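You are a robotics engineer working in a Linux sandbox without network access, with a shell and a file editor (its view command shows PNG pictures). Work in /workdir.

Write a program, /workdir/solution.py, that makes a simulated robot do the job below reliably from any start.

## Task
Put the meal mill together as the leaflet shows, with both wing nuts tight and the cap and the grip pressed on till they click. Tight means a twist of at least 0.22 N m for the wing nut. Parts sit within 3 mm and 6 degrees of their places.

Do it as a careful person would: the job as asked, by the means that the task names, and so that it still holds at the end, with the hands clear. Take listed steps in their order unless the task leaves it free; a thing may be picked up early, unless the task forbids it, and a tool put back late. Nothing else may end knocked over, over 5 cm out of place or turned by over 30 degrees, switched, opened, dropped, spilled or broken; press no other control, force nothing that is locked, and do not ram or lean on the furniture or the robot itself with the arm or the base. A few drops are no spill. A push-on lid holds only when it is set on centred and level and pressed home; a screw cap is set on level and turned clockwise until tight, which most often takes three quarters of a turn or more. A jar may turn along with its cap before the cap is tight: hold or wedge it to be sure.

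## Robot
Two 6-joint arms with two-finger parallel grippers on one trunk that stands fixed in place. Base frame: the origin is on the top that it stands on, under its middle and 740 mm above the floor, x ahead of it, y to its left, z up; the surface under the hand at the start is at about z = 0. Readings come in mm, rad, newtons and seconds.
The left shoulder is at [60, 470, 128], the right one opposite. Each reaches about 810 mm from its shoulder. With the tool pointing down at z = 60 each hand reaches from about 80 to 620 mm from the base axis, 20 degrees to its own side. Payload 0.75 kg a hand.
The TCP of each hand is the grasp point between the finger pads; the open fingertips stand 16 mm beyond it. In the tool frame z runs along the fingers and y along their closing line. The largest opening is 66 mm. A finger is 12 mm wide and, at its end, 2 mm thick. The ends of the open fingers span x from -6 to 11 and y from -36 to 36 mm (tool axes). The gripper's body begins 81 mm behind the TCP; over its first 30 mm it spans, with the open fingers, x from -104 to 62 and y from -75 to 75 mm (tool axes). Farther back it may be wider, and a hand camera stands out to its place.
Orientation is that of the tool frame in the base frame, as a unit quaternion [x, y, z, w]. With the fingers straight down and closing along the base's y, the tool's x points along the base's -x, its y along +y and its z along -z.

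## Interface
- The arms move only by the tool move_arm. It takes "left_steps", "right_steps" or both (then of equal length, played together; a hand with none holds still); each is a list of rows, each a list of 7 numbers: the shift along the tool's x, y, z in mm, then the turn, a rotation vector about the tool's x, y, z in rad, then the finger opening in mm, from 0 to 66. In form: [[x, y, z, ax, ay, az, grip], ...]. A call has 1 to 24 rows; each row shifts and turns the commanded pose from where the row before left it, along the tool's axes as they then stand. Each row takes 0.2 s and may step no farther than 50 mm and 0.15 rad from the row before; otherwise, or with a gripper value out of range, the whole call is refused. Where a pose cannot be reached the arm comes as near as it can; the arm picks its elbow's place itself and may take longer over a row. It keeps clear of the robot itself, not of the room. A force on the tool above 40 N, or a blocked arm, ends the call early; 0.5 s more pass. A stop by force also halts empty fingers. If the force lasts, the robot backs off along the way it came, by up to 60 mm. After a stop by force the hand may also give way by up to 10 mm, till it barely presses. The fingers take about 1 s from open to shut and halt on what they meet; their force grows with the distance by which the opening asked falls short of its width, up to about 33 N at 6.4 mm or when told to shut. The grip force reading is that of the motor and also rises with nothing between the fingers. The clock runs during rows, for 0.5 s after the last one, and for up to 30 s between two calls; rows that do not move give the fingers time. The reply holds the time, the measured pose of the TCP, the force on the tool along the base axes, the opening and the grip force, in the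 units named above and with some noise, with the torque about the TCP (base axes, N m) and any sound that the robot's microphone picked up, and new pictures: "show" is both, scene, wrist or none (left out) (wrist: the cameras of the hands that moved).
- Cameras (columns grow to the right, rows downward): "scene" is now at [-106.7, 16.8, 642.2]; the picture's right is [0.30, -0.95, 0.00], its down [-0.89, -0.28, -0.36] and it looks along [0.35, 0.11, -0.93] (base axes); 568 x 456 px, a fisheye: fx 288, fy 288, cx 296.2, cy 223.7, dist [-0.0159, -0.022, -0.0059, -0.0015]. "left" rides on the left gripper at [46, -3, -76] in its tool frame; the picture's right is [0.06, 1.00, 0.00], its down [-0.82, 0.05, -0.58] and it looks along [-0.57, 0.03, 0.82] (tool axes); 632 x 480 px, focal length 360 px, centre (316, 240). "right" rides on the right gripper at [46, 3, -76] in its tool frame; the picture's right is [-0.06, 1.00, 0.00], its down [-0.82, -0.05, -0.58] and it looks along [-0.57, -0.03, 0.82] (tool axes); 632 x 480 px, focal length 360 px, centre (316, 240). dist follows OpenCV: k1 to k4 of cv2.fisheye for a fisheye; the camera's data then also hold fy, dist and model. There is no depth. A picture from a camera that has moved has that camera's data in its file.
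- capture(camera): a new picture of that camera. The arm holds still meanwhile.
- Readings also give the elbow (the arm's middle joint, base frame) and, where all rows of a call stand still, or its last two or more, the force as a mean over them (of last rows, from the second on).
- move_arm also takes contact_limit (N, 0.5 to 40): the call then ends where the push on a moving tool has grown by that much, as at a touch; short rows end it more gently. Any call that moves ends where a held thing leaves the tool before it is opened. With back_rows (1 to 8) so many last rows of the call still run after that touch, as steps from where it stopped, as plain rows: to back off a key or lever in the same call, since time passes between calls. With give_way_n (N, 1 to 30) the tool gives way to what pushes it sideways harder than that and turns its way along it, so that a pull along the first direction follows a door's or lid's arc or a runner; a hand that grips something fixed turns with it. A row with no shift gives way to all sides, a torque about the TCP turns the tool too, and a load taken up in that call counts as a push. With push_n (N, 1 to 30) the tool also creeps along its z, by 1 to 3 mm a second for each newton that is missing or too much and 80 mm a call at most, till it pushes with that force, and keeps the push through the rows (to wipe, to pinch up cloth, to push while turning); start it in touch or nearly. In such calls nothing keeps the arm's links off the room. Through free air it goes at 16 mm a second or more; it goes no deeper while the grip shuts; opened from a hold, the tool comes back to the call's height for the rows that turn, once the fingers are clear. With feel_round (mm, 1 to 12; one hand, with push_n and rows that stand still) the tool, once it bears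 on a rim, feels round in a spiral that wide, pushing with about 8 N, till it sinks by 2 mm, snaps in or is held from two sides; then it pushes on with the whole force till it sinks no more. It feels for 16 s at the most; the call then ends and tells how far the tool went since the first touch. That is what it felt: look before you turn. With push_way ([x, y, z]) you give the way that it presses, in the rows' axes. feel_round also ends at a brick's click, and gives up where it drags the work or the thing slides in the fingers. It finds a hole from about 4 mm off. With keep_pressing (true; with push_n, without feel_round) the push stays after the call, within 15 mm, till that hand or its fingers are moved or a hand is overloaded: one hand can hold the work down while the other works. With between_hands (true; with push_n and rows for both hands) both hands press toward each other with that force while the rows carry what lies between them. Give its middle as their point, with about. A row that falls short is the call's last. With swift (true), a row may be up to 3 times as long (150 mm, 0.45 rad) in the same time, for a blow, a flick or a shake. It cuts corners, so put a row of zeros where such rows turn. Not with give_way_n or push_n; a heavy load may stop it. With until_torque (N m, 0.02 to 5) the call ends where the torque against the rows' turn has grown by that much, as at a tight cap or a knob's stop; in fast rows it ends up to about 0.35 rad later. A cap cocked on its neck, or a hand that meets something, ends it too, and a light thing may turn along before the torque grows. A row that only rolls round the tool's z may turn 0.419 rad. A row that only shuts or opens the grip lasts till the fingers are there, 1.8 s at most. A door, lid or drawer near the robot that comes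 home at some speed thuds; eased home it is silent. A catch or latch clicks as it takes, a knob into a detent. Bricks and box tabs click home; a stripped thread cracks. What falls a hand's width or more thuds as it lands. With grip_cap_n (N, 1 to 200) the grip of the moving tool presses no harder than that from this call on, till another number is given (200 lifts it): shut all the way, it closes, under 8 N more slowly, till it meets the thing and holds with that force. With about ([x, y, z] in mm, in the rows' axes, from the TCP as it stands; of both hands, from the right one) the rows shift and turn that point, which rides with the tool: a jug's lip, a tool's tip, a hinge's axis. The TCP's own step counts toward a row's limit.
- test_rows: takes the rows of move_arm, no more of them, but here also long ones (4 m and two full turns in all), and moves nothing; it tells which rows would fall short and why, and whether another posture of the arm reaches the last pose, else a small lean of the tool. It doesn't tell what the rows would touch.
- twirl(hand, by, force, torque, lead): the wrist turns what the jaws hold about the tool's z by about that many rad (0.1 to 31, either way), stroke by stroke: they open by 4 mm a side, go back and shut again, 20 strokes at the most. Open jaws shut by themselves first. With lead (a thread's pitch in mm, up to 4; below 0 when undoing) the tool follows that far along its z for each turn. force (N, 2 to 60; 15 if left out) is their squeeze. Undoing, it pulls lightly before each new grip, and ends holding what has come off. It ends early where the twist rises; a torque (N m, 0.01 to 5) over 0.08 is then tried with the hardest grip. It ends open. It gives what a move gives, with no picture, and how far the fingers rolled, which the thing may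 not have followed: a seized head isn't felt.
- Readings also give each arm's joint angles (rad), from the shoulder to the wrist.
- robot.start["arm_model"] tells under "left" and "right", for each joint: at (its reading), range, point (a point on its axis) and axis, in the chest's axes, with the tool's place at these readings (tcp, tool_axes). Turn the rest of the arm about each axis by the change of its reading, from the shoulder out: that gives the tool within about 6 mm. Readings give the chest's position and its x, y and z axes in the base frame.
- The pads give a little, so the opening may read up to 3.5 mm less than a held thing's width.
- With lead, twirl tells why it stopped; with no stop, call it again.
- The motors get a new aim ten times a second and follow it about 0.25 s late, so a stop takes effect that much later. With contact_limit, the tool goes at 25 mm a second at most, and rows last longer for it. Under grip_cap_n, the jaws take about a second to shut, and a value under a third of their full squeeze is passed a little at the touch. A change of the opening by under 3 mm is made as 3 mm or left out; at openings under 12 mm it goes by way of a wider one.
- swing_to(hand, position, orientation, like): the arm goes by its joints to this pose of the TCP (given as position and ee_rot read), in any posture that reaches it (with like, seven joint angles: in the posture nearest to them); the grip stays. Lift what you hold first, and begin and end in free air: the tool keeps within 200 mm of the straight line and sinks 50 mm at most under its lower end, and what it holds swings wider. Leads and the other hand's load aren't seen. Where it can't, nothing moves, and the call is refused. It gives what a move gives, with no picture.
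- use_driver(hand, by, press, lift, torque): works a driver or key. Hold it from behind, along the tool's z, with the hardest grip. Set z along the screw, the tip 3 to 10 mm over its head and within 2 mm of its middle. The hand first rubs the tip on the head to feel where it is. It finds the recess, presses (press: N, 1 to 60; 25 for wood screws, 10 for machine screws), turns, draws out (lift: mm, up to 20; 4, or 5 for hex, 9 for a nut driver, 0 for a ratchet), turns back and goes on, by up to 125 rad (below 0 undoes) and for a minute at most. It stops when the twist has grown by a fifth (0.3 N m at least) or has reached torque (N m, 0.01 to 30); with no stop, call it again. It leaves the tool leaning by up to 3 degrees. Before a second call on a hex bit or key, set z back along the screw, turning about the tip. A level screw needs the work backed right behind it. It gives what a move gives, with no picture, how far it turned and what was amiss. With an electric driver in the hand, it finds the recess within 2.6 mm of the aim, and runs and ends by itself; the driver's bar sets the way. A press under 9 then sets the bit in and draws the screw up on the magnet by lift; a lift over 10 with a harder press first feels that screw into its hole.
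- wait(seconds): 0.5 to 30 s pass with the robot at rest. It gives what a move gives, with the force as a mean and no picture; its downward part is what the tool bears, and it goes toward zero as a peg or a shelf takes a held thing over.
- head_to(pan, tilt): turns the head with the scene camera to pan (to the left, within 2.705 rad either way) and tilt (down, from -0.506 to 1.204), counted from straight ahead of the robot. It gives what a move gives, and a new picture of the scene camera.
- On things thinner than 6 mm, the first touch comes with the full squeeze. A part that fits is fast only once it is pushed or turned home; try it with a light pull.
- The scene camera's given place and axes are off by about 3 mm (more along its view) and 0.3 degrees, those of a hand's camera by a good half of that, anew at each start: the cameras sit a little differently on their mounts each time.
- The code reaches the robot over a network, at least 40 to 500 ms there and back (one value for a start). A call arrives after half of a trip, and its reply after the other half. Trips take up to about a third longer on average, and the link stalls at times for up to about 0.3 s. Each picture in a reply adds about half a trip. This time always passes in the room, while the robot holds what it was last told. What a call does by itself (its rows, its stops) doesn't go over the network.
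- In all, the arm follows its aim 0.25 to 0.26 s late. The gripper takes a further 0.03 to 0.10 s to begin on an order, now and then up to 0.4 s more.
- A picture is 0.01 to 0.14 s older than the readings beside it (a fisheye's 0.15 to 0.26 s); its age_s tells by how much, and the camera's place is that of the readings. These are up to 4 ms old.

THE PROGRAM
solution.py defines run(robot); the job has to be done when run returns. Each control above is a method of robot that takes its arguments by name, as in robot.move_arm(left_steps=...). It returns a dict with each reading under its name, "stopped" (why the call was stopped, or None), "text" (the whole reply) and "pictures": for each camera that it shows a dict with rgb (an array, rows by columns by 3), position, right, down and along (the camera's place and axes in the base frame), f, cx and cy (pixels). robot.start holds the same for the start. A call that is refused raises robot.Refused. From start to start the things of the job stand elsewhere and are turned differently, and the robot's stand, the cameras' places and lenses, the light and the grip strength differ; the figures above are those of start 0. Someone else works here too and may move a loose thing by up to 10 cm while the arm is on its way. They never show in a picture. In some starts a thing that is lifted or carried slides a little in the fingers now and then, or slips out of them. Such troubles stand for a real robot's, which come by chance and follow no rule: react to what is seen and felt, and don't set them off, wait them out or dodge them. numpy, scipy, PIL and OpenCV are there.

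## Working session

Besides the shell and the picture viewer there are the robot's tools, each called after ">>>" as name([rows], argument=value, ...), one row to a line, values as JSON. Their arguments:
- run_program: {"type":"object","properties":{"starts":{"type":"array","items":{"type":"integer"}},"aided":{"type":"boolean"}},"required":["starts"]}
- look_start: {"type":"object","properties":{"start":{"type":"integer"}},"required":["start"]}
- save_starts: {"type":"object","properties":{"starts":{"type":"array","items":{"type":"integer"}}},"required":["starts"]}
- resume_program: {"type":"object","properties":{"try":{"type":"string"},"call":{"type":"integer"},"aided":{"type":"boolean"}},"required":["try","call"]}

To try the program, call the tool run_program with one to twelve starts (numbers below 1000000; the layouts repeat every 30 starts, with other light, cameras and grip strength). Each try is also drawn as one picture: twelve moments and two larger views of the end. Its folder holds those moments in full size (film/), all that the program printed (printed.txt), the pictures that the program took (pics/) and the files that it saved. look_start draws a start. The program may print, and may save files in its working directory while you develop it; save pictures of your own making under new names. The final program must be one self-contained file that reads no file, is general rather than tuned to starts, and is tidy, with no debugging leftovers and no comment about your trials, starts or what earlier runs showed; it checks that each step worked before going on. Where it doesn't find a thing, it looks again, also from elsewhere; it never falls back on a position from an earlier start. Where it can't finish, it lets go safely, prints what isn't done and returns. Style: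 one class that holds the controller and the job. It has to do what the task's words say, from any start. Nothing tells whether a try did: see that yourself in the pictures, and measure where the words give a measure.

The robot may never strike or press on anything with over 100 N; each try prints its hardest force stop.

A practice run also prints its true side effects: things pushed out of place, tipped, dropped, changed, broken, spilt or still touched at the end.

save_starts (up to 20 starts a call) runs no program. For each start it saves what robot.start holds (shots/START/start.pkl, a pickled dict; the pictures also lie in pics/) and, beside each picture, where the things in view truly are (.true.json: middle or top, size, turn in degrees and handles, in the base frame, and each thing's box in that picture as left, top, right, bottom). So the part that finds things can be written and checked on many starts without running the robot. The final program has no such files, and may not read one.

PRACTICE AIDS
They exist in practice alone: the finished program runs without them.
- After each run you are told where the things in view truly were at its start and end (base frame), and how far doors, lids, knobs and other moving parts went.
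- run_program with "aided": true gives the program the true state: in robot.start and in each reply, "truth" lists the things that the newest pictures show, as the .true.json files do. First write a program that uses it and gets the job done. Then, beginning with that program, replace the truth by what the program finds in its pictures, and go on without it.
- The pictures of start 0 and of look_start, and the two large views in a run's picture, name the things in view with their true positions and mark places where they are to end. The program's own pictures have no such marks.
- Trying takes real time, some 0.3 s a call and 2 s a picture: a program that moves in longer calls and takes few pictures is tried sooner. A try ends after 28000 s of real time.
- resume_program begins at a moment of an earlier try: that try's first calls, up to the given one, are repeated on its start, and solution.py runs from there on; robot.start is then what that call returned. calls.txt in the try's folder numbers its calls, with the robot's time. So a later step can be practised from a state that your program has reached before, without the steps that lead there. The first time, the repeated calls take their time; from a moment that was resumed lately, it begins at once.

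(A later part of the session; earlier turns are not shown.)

```bash
cd /workdir && ls && wc -l src/*.py tools/*.py && cat cfg.json && cat solution.py
```

```text
__pycache__
build
cfg.json
ex
lib0.py
lib1.py
mill_d.pkl
mills.pkl
pics
ramp_out.pkl
runs
shots
solution.py
src
start0
tools
view
vis1.py
   246 src/a_geo.py
    58 src/b_models.py
   110 src/b_parts.py
   274 src/c_see.py
   270 src/d_job.py
   225 src/e_look.py
   149 src/f_plan.py
   208 src/g_work.py
    13 tools/cal1.py
    33 tools/cal2.py
    39 tools/cal3.py
    18 tools/cal4.py
    27 tools/cal5.py
    11 tools/cal6.py
    21 tools/cal7.py
    14 tools/chk1.py
     9 tools/chk2.py
    23 tools/col.py
     9 tools/crop.py
    55 tools/dev.py
   100 tools/devjob.py
    23 tools/df.py
    29 tools/dimfit.py
     7 tools/ed.py
    19 tools/fing.py
    16 tools/fric.py
    13 tools/fric2.py
    13 tools/kin_test.py
    28 tools/mill0.py
    32 tools/mill1.py
    12 tools/mill2.py
     5 tools/mill3.py
    24 tools/mill4.py
    16 tools/mont.py
    35 tools/parts0.py
    47 tools/parts1.py
    22 tools/plan_test.py
    10 tools/ramp.py
    18 tools/ramp2.py
     7 tools/rep.py
    12 tools/show.py
    20 tools/stiff.py
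     8 tools/t1.py
    11 tools/tab.py
     4 tools/v1.py
  2343 total
{"last":11}
import sys
sys.path[:0]=['/workdir','/workdir/tools']
from devjob import *
class Dev(Logged,Assembler): pass
def run(robot):
    cfg=json.load(open('/workdir/cfg.json'));first=0
    if cfg.get('raw'): return exec(open('/workdir/'+cfg['raw']).read(),{**globals(),'robot':robot})
    if cfg.get('restore'): a=Dev.__new__(Dev);a.robot=robot
    else: a=Dev(robot)
    a.setup()
    try:
        if cfg.get('restore'):
            a.restore(glob.glob('/workdir/runs/%s*'%cfg['restore'])[0]+'/ck_%s.pkl'%cfg.get('ck',cfg['first']));first=cfg['first']
        else:
            a.find_mill();a.things+=keep_outs(a.mill.pose)
            for h in SIDE:
                arm=a.arms[h];r=robot.start
                a.note(a.robot.swing_to(hand=h,position=list(r[h+'_position']),orientation=list(r[h+'_ee_rot']),like=list(r[h+'_joint angles'])))
            for h in SIDE: a.park(h)
            a.tag='cal';V=a.calibrate();a.say('misfit',len(a.misfit),np.sqrt((a.misfit**2).mean(0)))
            a.tag='survey';V=a.survey(V);a.say('views',len(V))
            a.things+=from_truth(truth_things(start_no()))
        if cfg.get('pre'): exec(open('/workdir/'+cfg['pre']).read(),{**globals(),'a':a})
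        for i,st in list(enumerate(STAGES))[first:cfg.get('last',99)]:
            a.checkpoint(i);a.tag=st.name;a.say('STAGE',i,st.name)
            if not a.fit_part(st): a.say('FAILED');break
        else: a.checkpoint(cfg.get('last',99))
        if cfg.get('post'): exec(open('/workdir/'+cfg['post']).read(),{**globals(),'a':a})
    finally:
        a.checkpoint('end')
```

```bash
cd /workdir && cat src/a_geo.py src/b_models.py src/b_parts.py
```

```text
"""Puts the meal mill together with two arms, by sight and by touch.

Lengths are in mm and angles in rad. A pose is a 4x4 frame in the robot's base frame.
The parts are known as meshes, which are fitted to the edges in the pictures. The arms
are calibrated on the mill's body, so all planning is done in true poses.
"""
from itertools import product
from types import SimpleNamespace as Record

import cv2
import numpy as np
from numpy import pi, radians
from numpy.linalg import inv, norm
from scipy.ndimage import percentile_filter
from scipy.optimize import least_squares
from scipy.sparse.csgraph import dijkstra
from scipy.spatial import ConvexHull, cKDTree
from scipy.spatial.transform import Rotation

# ---------------------------------------------------------------------------- frames


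def spin(axis, angle):
    """The frame, or stack of frames, turned about axis 0, 1 or 2."""
    angle = np.asarray(angle, float)
    out = np.tile(np.eye(4), angle.shape + (1, 1))
    a, b = (axis + 1) % 3, (axis + 2) % 3
    out[..., a, a] = out[..., b, b] = np.cos(angle)
    out[..., b, a], out[..., a, b] = np.sin(angle), -np.sin(angle)
    return out


def rx(angle):
    return spin(0, angle)


def ry(angle):
    return spin(1, angle)


def rz(angle):
    return spin(2, angle)


def shift(x=0.0, y=0.0, z=0.0):
    """The frame, or stack of frames, shifted by x, y and z."""
    offset = np.stack(np.broadcast_arrays(x, y, z), -1)
    out = np.tile(np.eye(4), offset.shape[:-1] + (1, 1))
    out[..., :3, 3] = offset
    return out


def nudge(step):
    """The frame for a shift and a rotation vector."""
    out = shift(*step[:3])
    out[:3, :3] = Rotation.from_rotvec(step[3:]).as_matrix()
    return out


def step_of(pose):
    """The shift and the rotation vector of a frame or of a stack of frames."""
    turn = Rotation.from_matrix(pose[..., :3, :3]).as_rotvec()
    return np.concatenate([pose[..., :3, 3], turn], -1)


def placed(pose, points):
    return np.asarray(points, float) @ pose[:3, :3].T + pose[:3, 3]


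def unit(vectors):
    return vectors / (norm(vectors, axis=-1, keepdims=True) + 1e-12)


def box_corners(points):
    return np.array(list(product(*zip(points.min(0), points.max(0)))))


def between(first, last, count):
    """Poses in even steps along the straight way; the last is included, the first is not."""
    step = step_of(inv(first) @ last)
    return np.array([first @ nudge(step * (i + 1) / count) for i in range(count)])


def pointing(yaw, pitch):
    """The tool's axes with the fingers down, leant towards the heading yaw by pitch."""
    return rz(yaw) @ ry(pi - np.asarray(pitch))


# ------------------------------------------------------------------------------ arms

SIDE = {'left': -1.0, 'right': 1.0}
OTHER = {'left': 'right', 'right': 'left'}
SHOULDER = {hand: np.array([60.0, -470.0 * side, 128.0]) for hand, side in SIDE.items()}
UPPER_ARM, ELBOW_BEND, FOREARM, HAND_LENGTH = 305.88, 0.19595, 300.0, 199.75
JOINT_LOW = np.array([-2.9, -1.7, 0.46, -2.95, 0.3, -2.95])
JOINT_HIGH = np.array([2.9, 1.17, 3.0, 2.95, 2.14, 2.95])
JOINT_FRICTION = np.array([4.0, 9.0, 7.0, 3.0, 3.0, 5.0]) * 1e-3
JOINT_LEVER = np.array([450.0, 450.0, 350.0, 200.0, 200.0, 130.0])
FULL_OPENING = 66.0


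def links(hand, joints):
    """The frames of the elbow, the wrist and the tool."""
    side, q = SIDE[hand], np.moveaxis(np.asarray(joints, float), -1, 0)
    elbow = shift(*SHOULDER[hand]) @ rz(side * q[0]) @ ry(q[1] + ELBOW_BEND) @ shift(z=UPPER_ARM)
    wrist = elbow @ ry(q[2] - ELBOW_BEND - pi / 2) @ shift(x=FOREARM)
    tool = wrist @ rx(side * q[3]) @ ry(q[4]) @ rx(side * q[5]) @ ry(pi / 2) @ shift(z=HAND_LENGTH)
    return elbow, wrist, tool


def forward(hand, joints):
    return links(hand, joints)[2]


def backward(hand, pose):
    """The joints for a tool pose or a stack of them; NaN where it is too far."""
    side = SIDE[hand]
    x, y, z = np.moveaxis(pose[..., :3, 3] - pose[..., :3, 2] * HAND_LENGTH - SHOULDER[hand], -1, 0)
    heading, span = np.arctan2(y, x), np.sqrt(x * x + y * y + z * z)
    with np.errstate(invalid='ignore'):
        inner = np.arccos((UPPER_ARM**2 + span**2 - FOREARM**2) / (2 * UPPER_ARM * span))
        elbow = np.arccos((UPPER_ARM**2 + FOREARM**2 - span**2) / (2 * UPPER_ARM * FOREARM))
    lift, bend = np.arctan2(np.hypot(x, y), z) - inner - ELBOW_BEND, pi - elbow + ELBOW_BEND
    m = ry(pi / 2 - lift - bend) @ rz(-heading) @ pose @ ry(-pi / 2)
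    return np.stack([side * heading, lift, bend, side * np.arctan2(m[..., 1, 0], -m[..., 2, 0]),
                     np.arccos(np.clip(m[..., 0, 0], -1, 1)),
                     side * np.arctan2(m[..., 0, 1], m[..., 0, 2])], -1)


def joint_room(joints):
    """How far the joints are from their nearest limit; negative where there is no solution."""
    return np.nan_to_num(np.minimum(joints - JOINT_LOW, JOINT_HIGH - joints).min(-1), nan=-1.0)


def reading_pose(reply, hand):
    pose = shift(*reply[hand + '_position'])
    pose[:3, :3] = Rotation.from_quat(reply[hand + '_ee_rot']).as_matrix()
    return pose


# ---------------------------------------------------------------------------- meshes
# A loft is a stack of closed rings of points, an array of rings by points by 3.


def circle(radius, z, count=24):
    angle = np.arange(count) * 2 * pi / count
    radius *= 1 + (pi / count) ** 2 / 3
    return np.c_[radius * np.cos(angle), radius * np.sin(angle), np.full(count, float(z))]


def square(width, z, count=24):
    ring = circle(1.0, z, count)
    ring[:, :2] *= width / 2 / abs(ring[:, :2]).max(1, keepdims=True)
    return ring


def lathe(*profile, count=24):
    """A turned shape, from (radius, z) pairs or ready rings, going out, up and in again."""
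    return np.array([circle(*ring, count) if len(ring) == 2 else ring for ring in profile])


def capped(*rings):
    ends = [np.broadcast_to(ring.mean(0), ring.shape) for ring in (rings[0], rings[-1])]
    return np.array([ends[0], *rings, ends[1]])


def rectangle(x0, x1, y0, y1, z):
    return np.array([(x0, y0, z), (x1, y0, z), (x1, y1, z), (x0, y1, z)], float)


def prism(corners, z0, z1):
    return capped(*(np.c_[corners, np.full(len(corners), float(z))] for z in (z0, z1)))


def box(x0, x1, y0, y1, z0, z1):
    return capped(rectangle(x0, x1, y0, y1, z0), rectangle(x0, x1, y0, y1, z1))


def octagon(x0, x1, y0, y1, z, cut):
    return np.array([(x0 + cut, y0, z), (x1 - cut, y0, z), (x1, y0 + cut, z), (x1, y1 - cut, z),
                     (x1 - cut, y1, z), (x0 + cut, y1, z), (x0, y1 - cut, z), (x0, y0 + cut, z)], float)


def soft_box(x0, x1, y0, y1, z0, z1, cut):
    """A box with rounded edges."""
    return capped(*(octagon(x0 + inset, x1 - inset, y0 + inset, y1 - inset, z, cut - 0.6 * inset)
                    for inset, z in ((cut, z0), (0, z0 + cut), (0, z1 - cut), (cut, z1))))


def mouth(ring, x=0.0, y=0.0):
    """The rim of a hole in an upward face."""
    top = ring + (x, y, 0.01)
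    return np.array([top - (0, 0, 0.2), top, np.broadcast_to(top.mean(0), top.shape)])


def both_ways(*lofts):
    return [placed(rz(angle), loft) for loft in lofts for angle in (0, pi)]


def solid(*lofts):
    """The mesh of some lofts: corners, triangles, and edges with their two faces' normals."""
    corners, triangles, edges, normals, start = [], [], [], [], 0
    for loft in lofts:
        index = start + np.arange(loft[..., 0].size).reshape(loft.shape[:2])
        beside, next_point = np.roll(index, -1, 1), np.roll(loft, -1, 1)
        faces = unit(np.cross(next_point[1:] - loft[:-1], loft[1:] - next_point[:-1]))
        triangles += [np.dstack([index[:-1], beside[:-1], beside[1:]]),
                      np.dstack([index[:-1], beside[1:], index[1:]])]
        edges += [np.dstack([index[:-1], index[1:]]), np.dstack([index[1:-1], beside[1:-1]])]
        normals += [np.stack([np.roll(faces, 1, 1), faces], 2), np.stack([faces[:-1], faces[1:]], 2)]
        if np.allclose(loft[0], loft[-1]):
            edges.append(np.c_[index[0], beside[0]])
            normals.append(np.stack([faces[-1], faces[0]], 1))
        corners.append(loft.reshape(-1, 3))
        start += index.size
    corners = np.concatenate(corners)
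    triangles = np.concatenate([t.reshape(-1, 3) for t in triangles])
    edges = np.concatenate([e.reshape(-1, 2) for e in edges])
    normals = np.concatenate([n.reshape(-1, 2, 3) for n in normals])
    a, b, c = corners[triangles.T]
    flatness = (normals[:, 0] * normals[:, 1]).sum(1)
    keep = ((norm(corners[edges[:, 0]] - corners[edges[:, 1]], axis=1) > 1e-6)
            & (flatness < 0.99999) & (norm(normals, axis=2).min(1) > 0.5))
    return Record(corners=corners, triangles=triangles[norm(np.cross(b - a, c - a), axis=1) > 1e-6],
                  edges=edges[keep], normals=normals[keep], sharp=flatness[keep] < 0.65)


def joined(things):
    """Some things as one, with the pose of the first."""
    parts = [(inv(things[0].pose) @ thing.pose, thing.kind.mesh) for thing in things]
    starts = np.cumsum([0] + [len(mesh.corners) for _, mesh in parts])
    columns = zip(*((placed(pose, mesh.corners), mesh.triangles + start, mesh.edges + start,
                     mesh.normals @ pose[:3, :3].T, mesh.sharp) for (pose, mesh), start in zip(parts, starts)))
    mesh = Record(**dict(zip(('corners', 'triangles', 'edges', 'normals', 'sharp'), map(np.concatenate, columns))))
    return Record(kind=Record(mesh=mesh, paint=None, colour=None), pose=things[0].pose)


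def cloud_of(mesh, spacing=4.0):
    """Points spread evenly over a mesh."""
    points = []
    for triangle in mesh.corners[mesh.triangles]:
        count = int(norm(triangle - triangle[[1, 2, 0]], axis=1).max() / spacing) + 1
        u, v = np.array(np.triu_indices(count + 1)) / count
        points.append(np.c_[u, v - u, 1 - v] @ triangle)
    points = np.concatenate(points)
    return points[np.unique(np.round(points / spacing), axis=0, return_index=True)[1]]


# -------------------------------------------------------------------------- the hand

FINGER = ((-30, -15.2, 18.1, 2.8, 19.6), (16, -1.3, 8.5, -0.4, 1.3))      # z, x from, to, y from, to
FINGER_ROOT = ((-75, -24, 24, 4, 24), (-44, -27, 27, 3, 24), (-30, -18, 19, 2.8, 20))
HAND_BOXES = ((-22, 22, -76, 76, -108, -75), (20, 66, -13, 13, -92, -66), (-105, -25, -28, 28, -138, -91),
              (-33, 33, -32, 32, -235, -81))


def finger_loft(sections, opening, side=1, grow=0.0):
    return capped(*(rectangle(x0 - grow, x1 + grow,
                              *sorted(side * (opening / 2 + y) for y in (y0 - grow, y1 + grow)),
                              z + grow * (z > 0)) for z, x0, x1, y0, y1 in sections))


def fingers(opening, grow=0.0, sections=FINGER_ROOT[:2] + FINGER):
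    return [finger_loft(sections, opening, side, grow) for side in (-1, 1)]


def planes_of(lofts):
    """The bounding planes of each loft's convex hull, as one padded array."""
    planes = [np.unique(ConvexHull(loft.reshape(-1, 3)).equations.round(6), axis=0) for loft in lofts]
    return np.array([np.resize(p, (max(map(len, planes)), 4)) for p in planes], np.float32)


HAND_BODY = [box(*size) for size in HAND_BOXES]
BODY_PLANES = planes_of(HAND_BODY)
FINGER_PLANES = planes_of([finger_loft(FINGER, 0), finger_loft(FINGER_ROOT, 0)])
HAND_CLOUD = cloud_of(solid(*HAND_BODY, *fingers(FULL_OPENING)), 10)
HAND_CORNERS = np.unique(np.concatenate([loft[1:-1].reshape(-1, 3) for loft in (*HAND_BODY, *fingers(1.0))]), axis=0)


def within(points, low, high):
    """The points that lie inside a box."""
    (x, y, z), low, high = points.T, np.float32(low), np.float32(high)
    return points.take(np.flatnonzero((x > low[0]) & (x < high[0]) & (y > low[1]) & (y < high[1])
                                      & (z > low[2]) & (z < high[2])), axis=0)


def gap(points, planes):
    """The least distance, or somewhat less, of any of the points from any of the hulls."""
    if not len(points):
        return np.inf
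    flat = planes.reshape(-1, 4)
    return float((flat[:, :3] @ points.T + flat[:, 3:]).reshape(*planes.shape[:2], -1).max(1).min())


def rod_cloud(start, end, radius):
    """Points on a rod of the robot."""
    axis = unit(np.subtract(end, start))
    u = unit(np.cross(axis, (0.3, 0.5, 0.8)))
    ring = circle(radius, 0, int(radius / 2))[:, :2] @ [u, np.cross(axis, u)]
    return (np.linspace(start, end, int(norm(np.subtract(end, start)) / 14) + 2)[:, None] + ring).reshape(-1, 3)


MAST = rod_cloud((-10, 0, 0), (-70, 0, 680), 42)
PEDESTAL = cloud_of(solid(lathe((108, 0), (108, 14), (72, 16), (72, 85), (60, 90), (60, 165), (0, 165))), 9)


# ------------------------------------------------------------------------- the parts
# Each has its origin in the middle of its bottom. Ears, lugs and wings lie along y.

ROUND = 24
PITCHES = (0, -12, 12, -24, 24, -33, 33, -40, 40, -44, 46, 50, 54)
STEEP_PITCHES = (*PITCHES, -50, -60, 62, -72, 72, -84, 84)


def pinches(width, spots, depth, pitches=PITCHES, headings=(0,)):
    """Grips that close on a spot of a part, depth behind the fingertips. The first spot is best."""
    return [Record(width=width, cost=0.3 * rank + abs(pitch) / 100,
                   pose=shift(*spot) @ pointing(radians(heading), radians(pitch)) @ shift(-3, 0, depth - 16))
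            for rank, spot in enumerate(spots) for heading in headings for pitch in pitches]


def round_pinches(width, z, depth=5, headings=(0,)):
    """Grips across a turned part; those off its axis are for when it lies on its side."""
    return [*pinches(width, [(0, 0, z)], depth, STEEP_PITCHES, headings),
            *(grip for x in (-2.5, 2.5) for grip in pinches(width, [(x, 0, z)], depth, (-43, -40, 47, 50), headings))]


def kind_of(colour, lofts, order=ROUND, tilts=(0,), grips=(), painted=None):
    """A kind of thing. It looks the same at order turns, and can rest at these tilts about y."""
    mesh = solid(*lofts)
    middle = (mesh.corners.min(0) + mesh.corners.max(0)) / 2
    rests = [ry(radians(tilt)) @ shift(*-middle) for tilt in tilts]
    cloud = cloud_of(mesh, 3.0 if len(grips) or len(lofts) > 9 else 6.0)
    return Record(colour=colour, mesh=mesh, paint=solid(*lofts[:painted]), cloud=cloud, middle=middle,
                  radius=norm(mesh.corners - middle, axis=1).max(), order=order,
                  rests=[shift(z=-placed(rest, mesh.corners)[:, 2].min()) @ rest for rest in rests],
                  grips=[g for g in grips if gap(placed(inv(g.pose), cloud), BODY_PLANES) > 8])


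def tray_ring(inset, z):
    return octagon(inset - 29, 29 - inset, inset - 28, 60 - inset, z, 2.0)


POST = 74.0
CRANK_ARM = 110.0
LEG = np.array([(-49.6, 33.6), (-41.6, 30.6), (49.6, 30.6), (49.6, 49.6), (-49.6, 49.6)])
WING = placed(rz(pi / 2) @ rx(pi / 2),
              prism([(7.5, 2), (12, 3), (19, 12), (19, 20), (12.3, 21), (7.5, 13)], -2, 2))
WALL_PINCHES = [Record(width=2.0, cost=0.1 + abs(pitch) / 100 + abs(abs(side) - 30) / 200,
                       pose=rz(radians(side)) @ shift(48.5, 0, 47) @ ry(radians(24))
                       @ pointing(way * pi / 2, radians(pitch)) @ shift(-3, 0, -8))
                for side in (-45, -30, -15, 0, 15, 30, 45) for way in (-1, 1) for pitch in (-20, 0, 20, 35)]

KINDS = {
    'mill': kind_of('red', [
        box(-73.8, 58.8, -83.6, 83.6, 0.4, 8), box(-49.6, 49.6, -49.6, 49.6, 46.8, 73.4),
        box(40, 49.6, -31, 31, 8, 46.8), prism(LEG, 8, 46.8)[:-1], prism(LEG[::-1] * (1, -1), 8, 46.8)[:-1],
        lathe((37, 73.4), (37, 95.2), (29.1, 95.2), (29.1, 80.1), (23.6, 80.1), (23.6, 74.2), (4.6, 74.2),
              (4.6, 74.1), count=32),
        *(lathe((5, 8), (5, 8.6), (0, 9.5), count=12) + (x, y, 0) for x in (-57.9, 43.7) for y in (-69.6, 69.6)),
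        *both_ways(soft_box(-12.4, 12.4, 46, 86.1, 49.2, 72.4, 1.6), mouth(rectangle(28.8, 36.7, -6, 6, 95.2)),
                   lathe((3.85, 73), (3.85, 206.1), (2.9, 207.9), (0, 207.9), count=16) + (0, POST, 0))], 1),
    'pan': kind_of('dark', [
        soft_box(-6, 6, -60, -24, 10, 32, 1.4),
        capped(tray_ring(0, 0), tray_ring(0, 34), tray_ring(1.2, 34), tray_ring(1.2, 1.2))], 1,
        grips=pinches(12, [(0, -43, 22), (0, -48, 22)], 10, (0, -15, 15, -25, 25, -35, 35, 45), (90, 270)),
        painted=1),
    'shaft': kind_of('steel', [
        lathe((0, 0), (2.8, 0), (4, 2), (4, 22), (8, 22), (8, 27.5), square(10, 27.5), square(10, 91),
              (5, 96.6), (5, 166), square(7.1, 166), square(7.1, 178.2), (2.9, 184), (2.9, 193.2), (1.5, 196),
              (0, 196))], 4, (91.2,),
        pinches(10, [(0, 0, 135), (0, 0, 110)], 12, STEEP_PITCHES, (0, 22, 45, 68))),
    'cone burr': kind_of('dark', [
        lathe(square(10.7, 0), (20.9, 0), (12.7, 34), square(10.7, 34), square(10.7, 0))], 4, (0, 104, 180),
        pinches(34, [(0, 0, 24), (0, 0, 16)], 8, STEEP_PITCHES, range(0, 90, 15))),
    'worm': kind_of('gold', [
        lathe(square(10.4, 0), (10.9, 0), (10.9, 32), square(10.4, 32), square(10.4, 0))], 4, (0, 90, 180),
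        pinches(23, [(0, 0, 19)], 8, STEEP_PITCHES, range(0, 90, 15))),
    'ring burr': kind_of('dark', [
        lathe((23.5, 0), (28.9, 0), (28.9, 28), (23.5, 28), (23.5, 0), count=32),
        *both_ways(box(-4.8, 4.8, 28.5, 36, 8.4, 17.7))], 2, (0,),
        pinches(58, [(0, 0, 20), (0, 0, 16)], 8, STEEP_PITCHES, range(45, 136, 9))),
    'hopper': kind_of('steel', [
        lathe((30.5, 0), (34, 0), (34, 12), (58, 66), (56.6, 66), (30.6, 12.7), (23.5, 12.7), (23.5, 10),
              (30.5, 10), (30.5, 0), count=32),
        *both_ways(box(-13.5, 13.5, 56.5, 88, 61.2, 66), mouth(circle(4.95, 66), 0, POST))], 2,
        grips=WALL_PINCHES),
    'spacer': kind_of('dark', [lathe((4.3, 0), (9, 0), (9, 20), (4.5, 20), (4.3, 0))], ROUND, (0, 90),
                      round_pinches(18, 12, 6)),
    'bridge': kind_of('red', [
        box(-14, 14, -90, 90, 0, 10), mouth(circle(8.1, 10)), *both_ways(mouth(circle(4.8, 10), 0, POST))], 2,
        grips=pinches(28, [(0, 0, 5), (0, 20, 5), (0, -20, 5)], 4, PITCHES[:9], (90,))),
    'bush': kind_of('gold', [
        lathe((5.2, 0), (8, 0), (8, 10), (12.1, 10), (12.1, 22), (5.2, 22), (5.2, 0))], ROUND, (0, 90, 180),
        [*round_pinches(24, 16.5, 4), *pinches(24, [(0, 0, 14)], 4, (-140, -130, 130, 140))]),
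    'wing nut': kind_of('gold', [lathe((4.3, 0), (8, 0), (8, 11), (4.3, 11), (4.3, 0)), *both_ways(WING)], 2,
                        (0, 90), round_pinches(38, 16)),
    'setting ring': kind_of('gold', [lathe((5.2, 0), (16.4, 0), (16.4, 14), (5.3, 14), (5.2, 0))], ROUND, (0, 90),
                            round_pinches(32, 9)),
    'crank': kind_of('dark', [
        lathe((0, 0), (12, 0), (12, 14), square(7.3, 14), square(7.3, 0)), box(8, CRANK_ARM - 7, -7, 7, 5, 13),
        lathe((0, 0), (11, 0), (11, 14), (0, 14)) + (CRANK_ARM, 0, 0),
        lathe((3.9, 14), (3.9, 42.5), (2.5, 45), (0, 45), count=16) + (CRANK_ARM, 0, 0)], 1,
        grips=pinches(14, [(30, 0, 9), (45, 0, 9), (65, 0, 9)], 5, PITCHES[:9], (0, 180)), painted=3),
    'grip': kind_of('wood', [
        lathe((0, 1), (4.2, 1), (4.2, 0), (13.1, 0), (13.1, 34.5), (15.6, 47.4), (13.3, 57), (8, 60), (0, 60))],
        ROUND, (0, 87), [*pinches(26, [(0, 0, 26)], 8, STEEP_PITCHES), *pinches(31, [(0, 0, 45)], 10)]),
    'cap': kind_of('dark', [lathe((0, 1), (3.2, 1), (3.2, 0), (10, 0), (10, 16), (6, 20), (0, 20))], ROUND,
                   (0, 90, 180), [*round_pinches(20, 10, 6), *pinches(20, [(0, 0, 9)], 5, (-140, -130, 130, 140))]),
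    'block': kind_of('brown', [box(-35, 35, -55, 55, 0, 26)], 2),
    'board': kind_of('brown', [box(-50, 50, -50, 50, 0, 12),
                               *(box(x - 3, x + 3, y - 3, y + 3, 12, 20) for x in (-26, 26) for y in (-26, 26))], 4),
    'rest': kind_of('brown', both_ways(box(-28, 28, 39, 51, 0, 12)), 2),
}
```

```bash
cd /workdir && cat src/c_see.py 
```

```text
# -------------------------------------------------------------------------- pictures


def camera_pose(picture):
    pose = shift(*picture['position'])
    pose[:3, :3] = Rotation.from_matrix(np.c_[picture['right'], picture['down'], picture['along']]).as_matrix()
    return pose


def project(view, points):
    """The pixels of points that are given in the camera's frame."""
    if view.dist is None:
        return points[..., :2] / points[..., 2:] * view.focal + view.centre
    angle = np.arctan2(norm(points[..., :2], axis=-1, keepdims=True), points[..., 2:])
    radius = angle * np.polyval([*view.dist[::-1], 1], angle**2)
    return unit(points[..., :2]) * radius * view.focal + view.centre


def pixels_of(view, points):
    return project(view, placed(inv(view.pose), points))


def ground(view, pixels, z=0.0):
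    """Where the rays through some pixels meet the level z."""
    flat = (np.asarray(pixels, float) - view.centre) / view.focal
    if view.dist is not None:
        angle = radius = norm(flat, axis=-1, keepdims=True)
        for _ in range(8):
            angle = np.minimum(radius / np.polyval([*view.dist[::-1], 1], angle**2), 1.5)
        flat = unit(flat) * np.tan(angle)
    rays = np.concatenate([flat, np.ones_like(flat[..., :1])], -1) @ view.pose[:3, :3].T
    return view.pose[:3, 3] + rays * (z - view.pose[2, 3]) / np.minimum(rays[..., 2:], -1e-6)


def in_picture(view, pixels, border=4):
    size = np.array(view.image.shape[1::-1])
    return ((pixels >= border) & (pixels < size - border - 1)).all(-1)


def facing(mesh, pose):
    """The triangles that face the camera, of a mesh posed in the camera's frame."""
    triangles = placed(pose, mesh.corners)[mesh.triangles]
    a, b, c = triangles.transpose(1, 0, 2)
    return triangles[((np.cross(b - a, c - a) * a).sum(1) < 0) & (triangles[..., 2].min(1) > 1)]


def hidden(points, triangles):
    """Which points lie behind any of the triangles, both in the camera's frame."""
    out = np.zeros(len(points), bool)
    if not len(points):
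        return out
    spots, flat = points[:, :2] / points[:, 2:], triangles[..., :2] / triangles[..., 2:]
    near = ((flat.max(1) > spots.min(0)) & (flat.min(1) < spots.max(0))).all(1)
    flat, depths = flat[near], triangles[near, :, 2]
    low, high, x, y = flat.min(1), flat.max(1), spots[:, :1], spots[:, 1:]
    i, j = np.nonzero((x > low[:, 0]) & (x < high[:, 0]) & (y > low[:, 1]) & (y < high[:, 1]))
    d = flat[j] - spots[i, None]
    share = d[:, [1, 2, 0], 0] * d[:, [2, 0, 1], 1] - d[:, [1, 2, 0], 1] * d[:, [2, 0, 1], 0]
    share /= share.sum(1, keepdims=True) - 1e-18
    depth = 1 / ((share / depths[j]).sum(1) + 1e-12)
    out[i[(share.min(1) >= 0) & (depth < points[i, 2] - 0.7)]] = True
    return out


def outline(view, mesh, pose, screens=(), spacing=3.0):
    """Points along the edges that a camera sees of a mesh, with their pixels and normals."""
    seen = inv(view.pose) @ pose
    starts, ends = placed(seen, mesh.corners)[mesh.edges.T]
    front = (mesh.normals @ seen[:3, :3].T * starts[:, None]).sum(2) < 0
    shown = (front[:, 0] != front[:, 1]) | (mesh.sharp & front.all(1))
    edge = np.nonzero(shown & (starts[:, 2] > 5) & (ends[:, 2] > 5))[0]
    lengths = norm(project(view, starts[edge]) - project(view, ends[edge]), axis=1).clip(1e-6, 900)
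    marks = np.arange(spacing / 2, lengths.sum(), spacing)
    which = np.searchsorted(lengths.cumsum(), marks)
    edge, share = edge[which], 1 - (lengths.cumsum()[which] - marks) / lengths[which]
    points = starts[edge] + (ends - starts)[edge] * share[:, None]
    keep = np.nonzero(in_picture(view, project(view, points)))[0]
    keep = keep[~hidden(points[keep], np.concatenate([facing(mesh, seen), *screens]))]
    edge, share, points = edge[keep], share[keep], points[keep]
    pixels = project(view, points)
    along = unit(project(view, points + 0.1 * unit(ends - starts)[edge]) - pixels)
    return Record(points=placed(inv(seen), points), pixels=pixels, edge=edge, share=share,
                  normals=along[:, ::-1] * (-1, 1))


def find_edges(view, line, reach):
    """For each point of an outline the likeliest edge across it, and that edge's weight."""
    steps = np.arange(-reach - 1, reach + 1.01, 0.5)
    across = line.pixels[:, None] + steps[:, None] * line.normals[:, None]
    along = (line.normals[:, ::-1] * (1, -1))[:, None]
    colours = sum(cv2.remap(view.image, (across + k * along).astype(np.float32), None, cv2.INTER_LINEAR,
                            borderMode=cv2.BORDER_REPLICATE) for k in (-1.5, 0, 1.5)) / 3
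    slope = 100 * norm(colours[:, 2:] - colours[:, :-2], axis=2) / (colours[:, 1:-1].mean(2) + 40)
    before, here, after, steps = slope[:, :-2], slope[:, 1:-1], slope[:, 2:], steps[2:-2]
    merit = (here >= before) * (here > after) * np.sqrt(here) * np.exp(-0.5 * (steps / (0.6 * reach)) ** 2)
    best = np.arange(len(merit)), merit.argmax(1)
    curve = np.minimum(before[best] - 2 * here[best] + after[best], -1e-6)
    offset = np.clip(steps[best[1]] + 0.25 * (before[best] - after[best]) / curve, -reach, reach)
    weight = np.clip((here[best] - 2.5) / 8, 0, 1) * (merit[best] > 0)
    return line.pixels + offset[:, None] * line.normals, weight


def loose(item, sigma, pivot=None):
    """Lets refine move a thing or a view: sigma holds for the axes of the frame pivot."""
    pivot = shift(*item.pose[:3, 3]) if pivot is None else pivot
    return Record(item=item, pivot=pivot, rest=inv(pivot) @ item.pose, step=np.zeros(6),
                  sigma=np.maximum(sigma, 1e-6))


def refine(views, things, freedoms, reaches=(6, 4, 3, 2, 2), screens=(), focus=None, search=0):
    """Moves the loose things and views till the things' outlines lie on the pictures' edges.

    Edges near the point focus count most. With search, each outline is first sought as a
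    whole within so many pixels. Each thing is left with its count of outline points and
    the share of them that fit.
    """
    prior = np.concatenate([free.sigma for free in freedoms]) ** -2.0
    for whole, reach in [(True, search)] * (search > 0) + [(False, reach) for reach in reaches]:
        matches = []
        for view in views:
            faces = [(t, facing(t.kind.mesh, inv(view.pose) @ t.pose)) for t in (*things, *screens)]
            for thing in things:
                covers = [f for t, f in faces if t is not thing]
                line = outline(view, thing.kind.mesh, thing.pose, [*view.screens, *covers])
                if whole:
                    offset, score = best_shift(view, thing.kind, thing.pose, reach, covers)
                    matches.append((view, thing, line, line.pixels + offset, np.full(len(line.pixels), score)))
                elif len(line.points):
                    matches.append((view, thing, line, *find_edges(view, line, reach)))
        scale = max(0.5, reach / 4)
        for _ in range(3):
            for thing in things:
                thing.count = thing.hits = 0
            normal, pull = np.diag(prior), prior * np.concatenate([free.step for free in freedoms])
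            for view, thing, line, goal, weight in matches:
                world = placed(thing.pose, line.points)
                miss = ((pixels_of(view, world + np.r_[np.zeros((1, 3)), 0.01 * np.eye(3)][:, None]) - goal)
                        * line.normals).sum(2)
                miss, slope = miss[0], (miss[1:] - miss[0]).T / 0.01
                jacobian = np.zeros((len(miss), len(freedoms), 6))
                for i, free in enumerate(freedoms):
                    if free.item is thing or free.item is view:
                        push = slope @ free.pivot[:3, :3] * (1 if free.item is thing else -1)
                        lever = placed(inv(free.pivot), world) - free.step[:3]
                        jacobian[:, i] = np.c_[push, np.cross(lever, push)]
                jacobian = jacobian.reshape(len(miss), len(prior))
                trust = weight / (1 + (miss / scale) ** 2) ** 2 / (3 * scale**2)
                if focus is not None:
                    trust /= 1 + (norm(world - focus, axis=1) / 60) ** 2
                normal += jacobian.T @ (jacobian * trust[:, None])
                pull += jacobian.T @ (trust * miss)
                thing.count += len(miss)
                thing.hits += weight[abs(miss) < 0.9].sum()
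            for free, change in zip(freedoms, np.linalg.solve(normal, pull).reshape(-1, 6)):
                free.step = free.step - change
                free.item.pose = free.pivot @ nudge(free.step) @ free.rest
    for thing in things:
        thing.fit = thing.hits / max(thing.count, 20)


def edge_map(image):
    """For each pixel the direction of its edge, as a vector of twice the angle."""
    gx, gy = (cv2.Sobel(image, cv2.CV_32F, *way) / 8 for way in ((1, 0), (0, 1)))
    xx, xy, yy = (gx * gx).sum(2), (gx * gy).sum(2), (gy * gy).sum(2)
    strength = np.clip((100 * np.sqrt(xx + yy) / (image.mean(2) + 40) - 2.5) / 10, 0, 1)
    weight = strength / (np.hypot(xx - yy, 2 * xy) + 1e-6)
    return cv2.GaussianBlur(np.dstack([(xx - yy) * weight, 2 * xy * weight]), (0, 0), 0.8)


def silhouette(view, triangles):
    """The mask that some triangles, in the camera's frame, cover in the picture."""
    mask = np.zeros(view.image.shape[:2], np.uint8)
    for corners in np.round(project(view, triangles).clip(-2000, 2000) * 16).astype(np.int32):
        cv2.fillConvexPoly(mask, corners, 1, shift=4)
    return mask


def best_shift(view, kind, pose, reach, covers=()):
    """The shift in pixels at which a thing at this pose matches the picture best, and how well.

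    The match counts the edges and, for a kind that has a colour, how that fills it.
    """
    line = outline(view, kind.mesh, pose, [*view.screens, *covers], spacing=2.0)
    if len(line.pixels) < 12:
        return np.zeros(2), 0.0
    spots = np.round(line.pixels).astype(int)
    low, size = spots.min(0) - 4, np.ptp(spots, axis=0) + 9
    nx, ny = line.normals.T
    pattern = np.zeros((size[1], size[0], 3), np.float32)
    np.add.at(pattern, tuple((spots - low).T[::-1]), np.c_[nx * nx - ny * ny, 2 * nx * ny, 0 * nx] / len(nx))

    def window(layer, grow):
        return cv2.warpAffine(layer, np.c_[np.eye(2), grow - low], tuple(map(int, size + 2 * grow)))

    layers = np.dstack([window(view.edges, reach), window(view.colours.get(kind.colour, view.clear), reach)])
    if kind.colour:
        mask, clear = window(silhouette(view, facing(kind.paint, inv(view.pose) @ pose)), 0), window(view.clear, 0)
        inside = cv2.erode(mask, np.ones((3, 3))) * clear
        around = (cv2.dilate(mask, np.ones((7, 7))) - mask) * clear
        pattern[..., 2] = inside / (inside.sum() + 1) - around / (around.sum() + 1)
        pattern /= 2
    scores = cv2.matchTemplate(layers, pattern, cv2.TM_CCORR)
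    y, x = np.unravel_index(scores.argmax(), scores.shape)
    return np.array([x - reach, y - reach], float), float(scores[y, x])


def above(values, limit, softness=0.08):
    return np.clip((values - limit) / softness + 0.5, 0, 1)


def colour_maps(image, clear, table):
    """How well each pixel matches each of the things' colours, judged against the table's."""
    colour = (image + 3) / (table + 3)
    value = colour.max(2)
    coarse = cv2.resize(np.where(clear > 0, value, 1), None, fx=0.1, fy=0.1, interpolation=cv2.INTER_AREA)
    value /= cv2.resize(percentile_filter(coarse, 70, 21).clip(0.6, 1.5), value.shape[::-1])
    green, blue = colour[..., 1] / colour[..., 0], colour[..., 2] / colour[..., 1]
    grey = above(green, 0.87) * above(blue, 0.82)
    warm = above(green, 0.56) * above(0.9, green)
    maps = {'dark': grey * above(0.62, value, 0.16), 'steel': grey * above(0.86, value, 0.2),
            'gold': above(green, 0.56) * above(0.6, blue, 0.14), 'red': above(0.56, green),
            'wood': warm * above(blue, 0.54) * above(0.84, blue) * above(value, 0.58, 0.2),
            'brown': warm * above(blue, 0.66) * above(0.8, value, 0.2)}
    return {name: (match * clear).astype(np.float32) for name, match in maps.items()}


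def scale_at(view, point):
    """Pixels per mm."""
    return view.focal / norm(point - view.pose[:3, 3])


def middle_of(thing):
    return placed(thing.pose, thing.kind.middle)


def match(views, kind, pose):
    """How well a thing at this pose suits the views, from 0 to about 1."""
    return np.mean([best_shift(view, kind, pose, 0)[1] for view in views])


def locate(views, thing, starts, reach, sigma, level=True, keep=2):
    """Tries a thing near each of the start poses and leaves it where it suits the views best.

    From a start it may shift by reach mm: on its level, or else across the first view.
    """
    view, kind, trials = views[0], thing.kind, []
    for pose in starts:
        middle = placed(pose, kind.middle)
        scale = scale_at(view, middle)
        offset, score = best_shift(view, kind, pose, int(reach * scale))
        moved = (ground(view, pixels_of(view, middle) + offset, middle[2]) - middle if level
                 else view.pose[:3, :2] @ offset / scale)
        trials.append((score, shift(*moved) @ pose))
    results, tilts = [], []
    for _, pose in sorted(trials, key=lambda trial: -trial[0]):
        if sum(abs(tilt - pose[2, 2]) < 0.5 for tilt in tilts) >= keep:
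            continue
        thing.pose = pose
        tilts.append(pose[2, 2])
        refine(views, [thing], [loose(thing, sigma, shift(*middle_of(thing)))], (6, 4, 3, 2))
        results.append(((match(views, kind, thing.pose) + thing.fit) / 2, thing.fit, thing.pose))
    thing.score, thing.fit, thing.pose = max(results, key=lambda result: result[0])
    return thing.score


def resting_poses(kind, x, y, z=0.0, step=20):
    """The ways that a thing can rest with its middle over a spot, in turns of step degrees."""
    poses = []
    for rest in kind.rests:
        span = 360 // kind.order if abs(rest[2, 2]) > 0.9 else 360
        poses += [shift(x, y, z) @ rz(radians(yaw)) @ rest for yaw in range(0, span, step)]
    return poses
```

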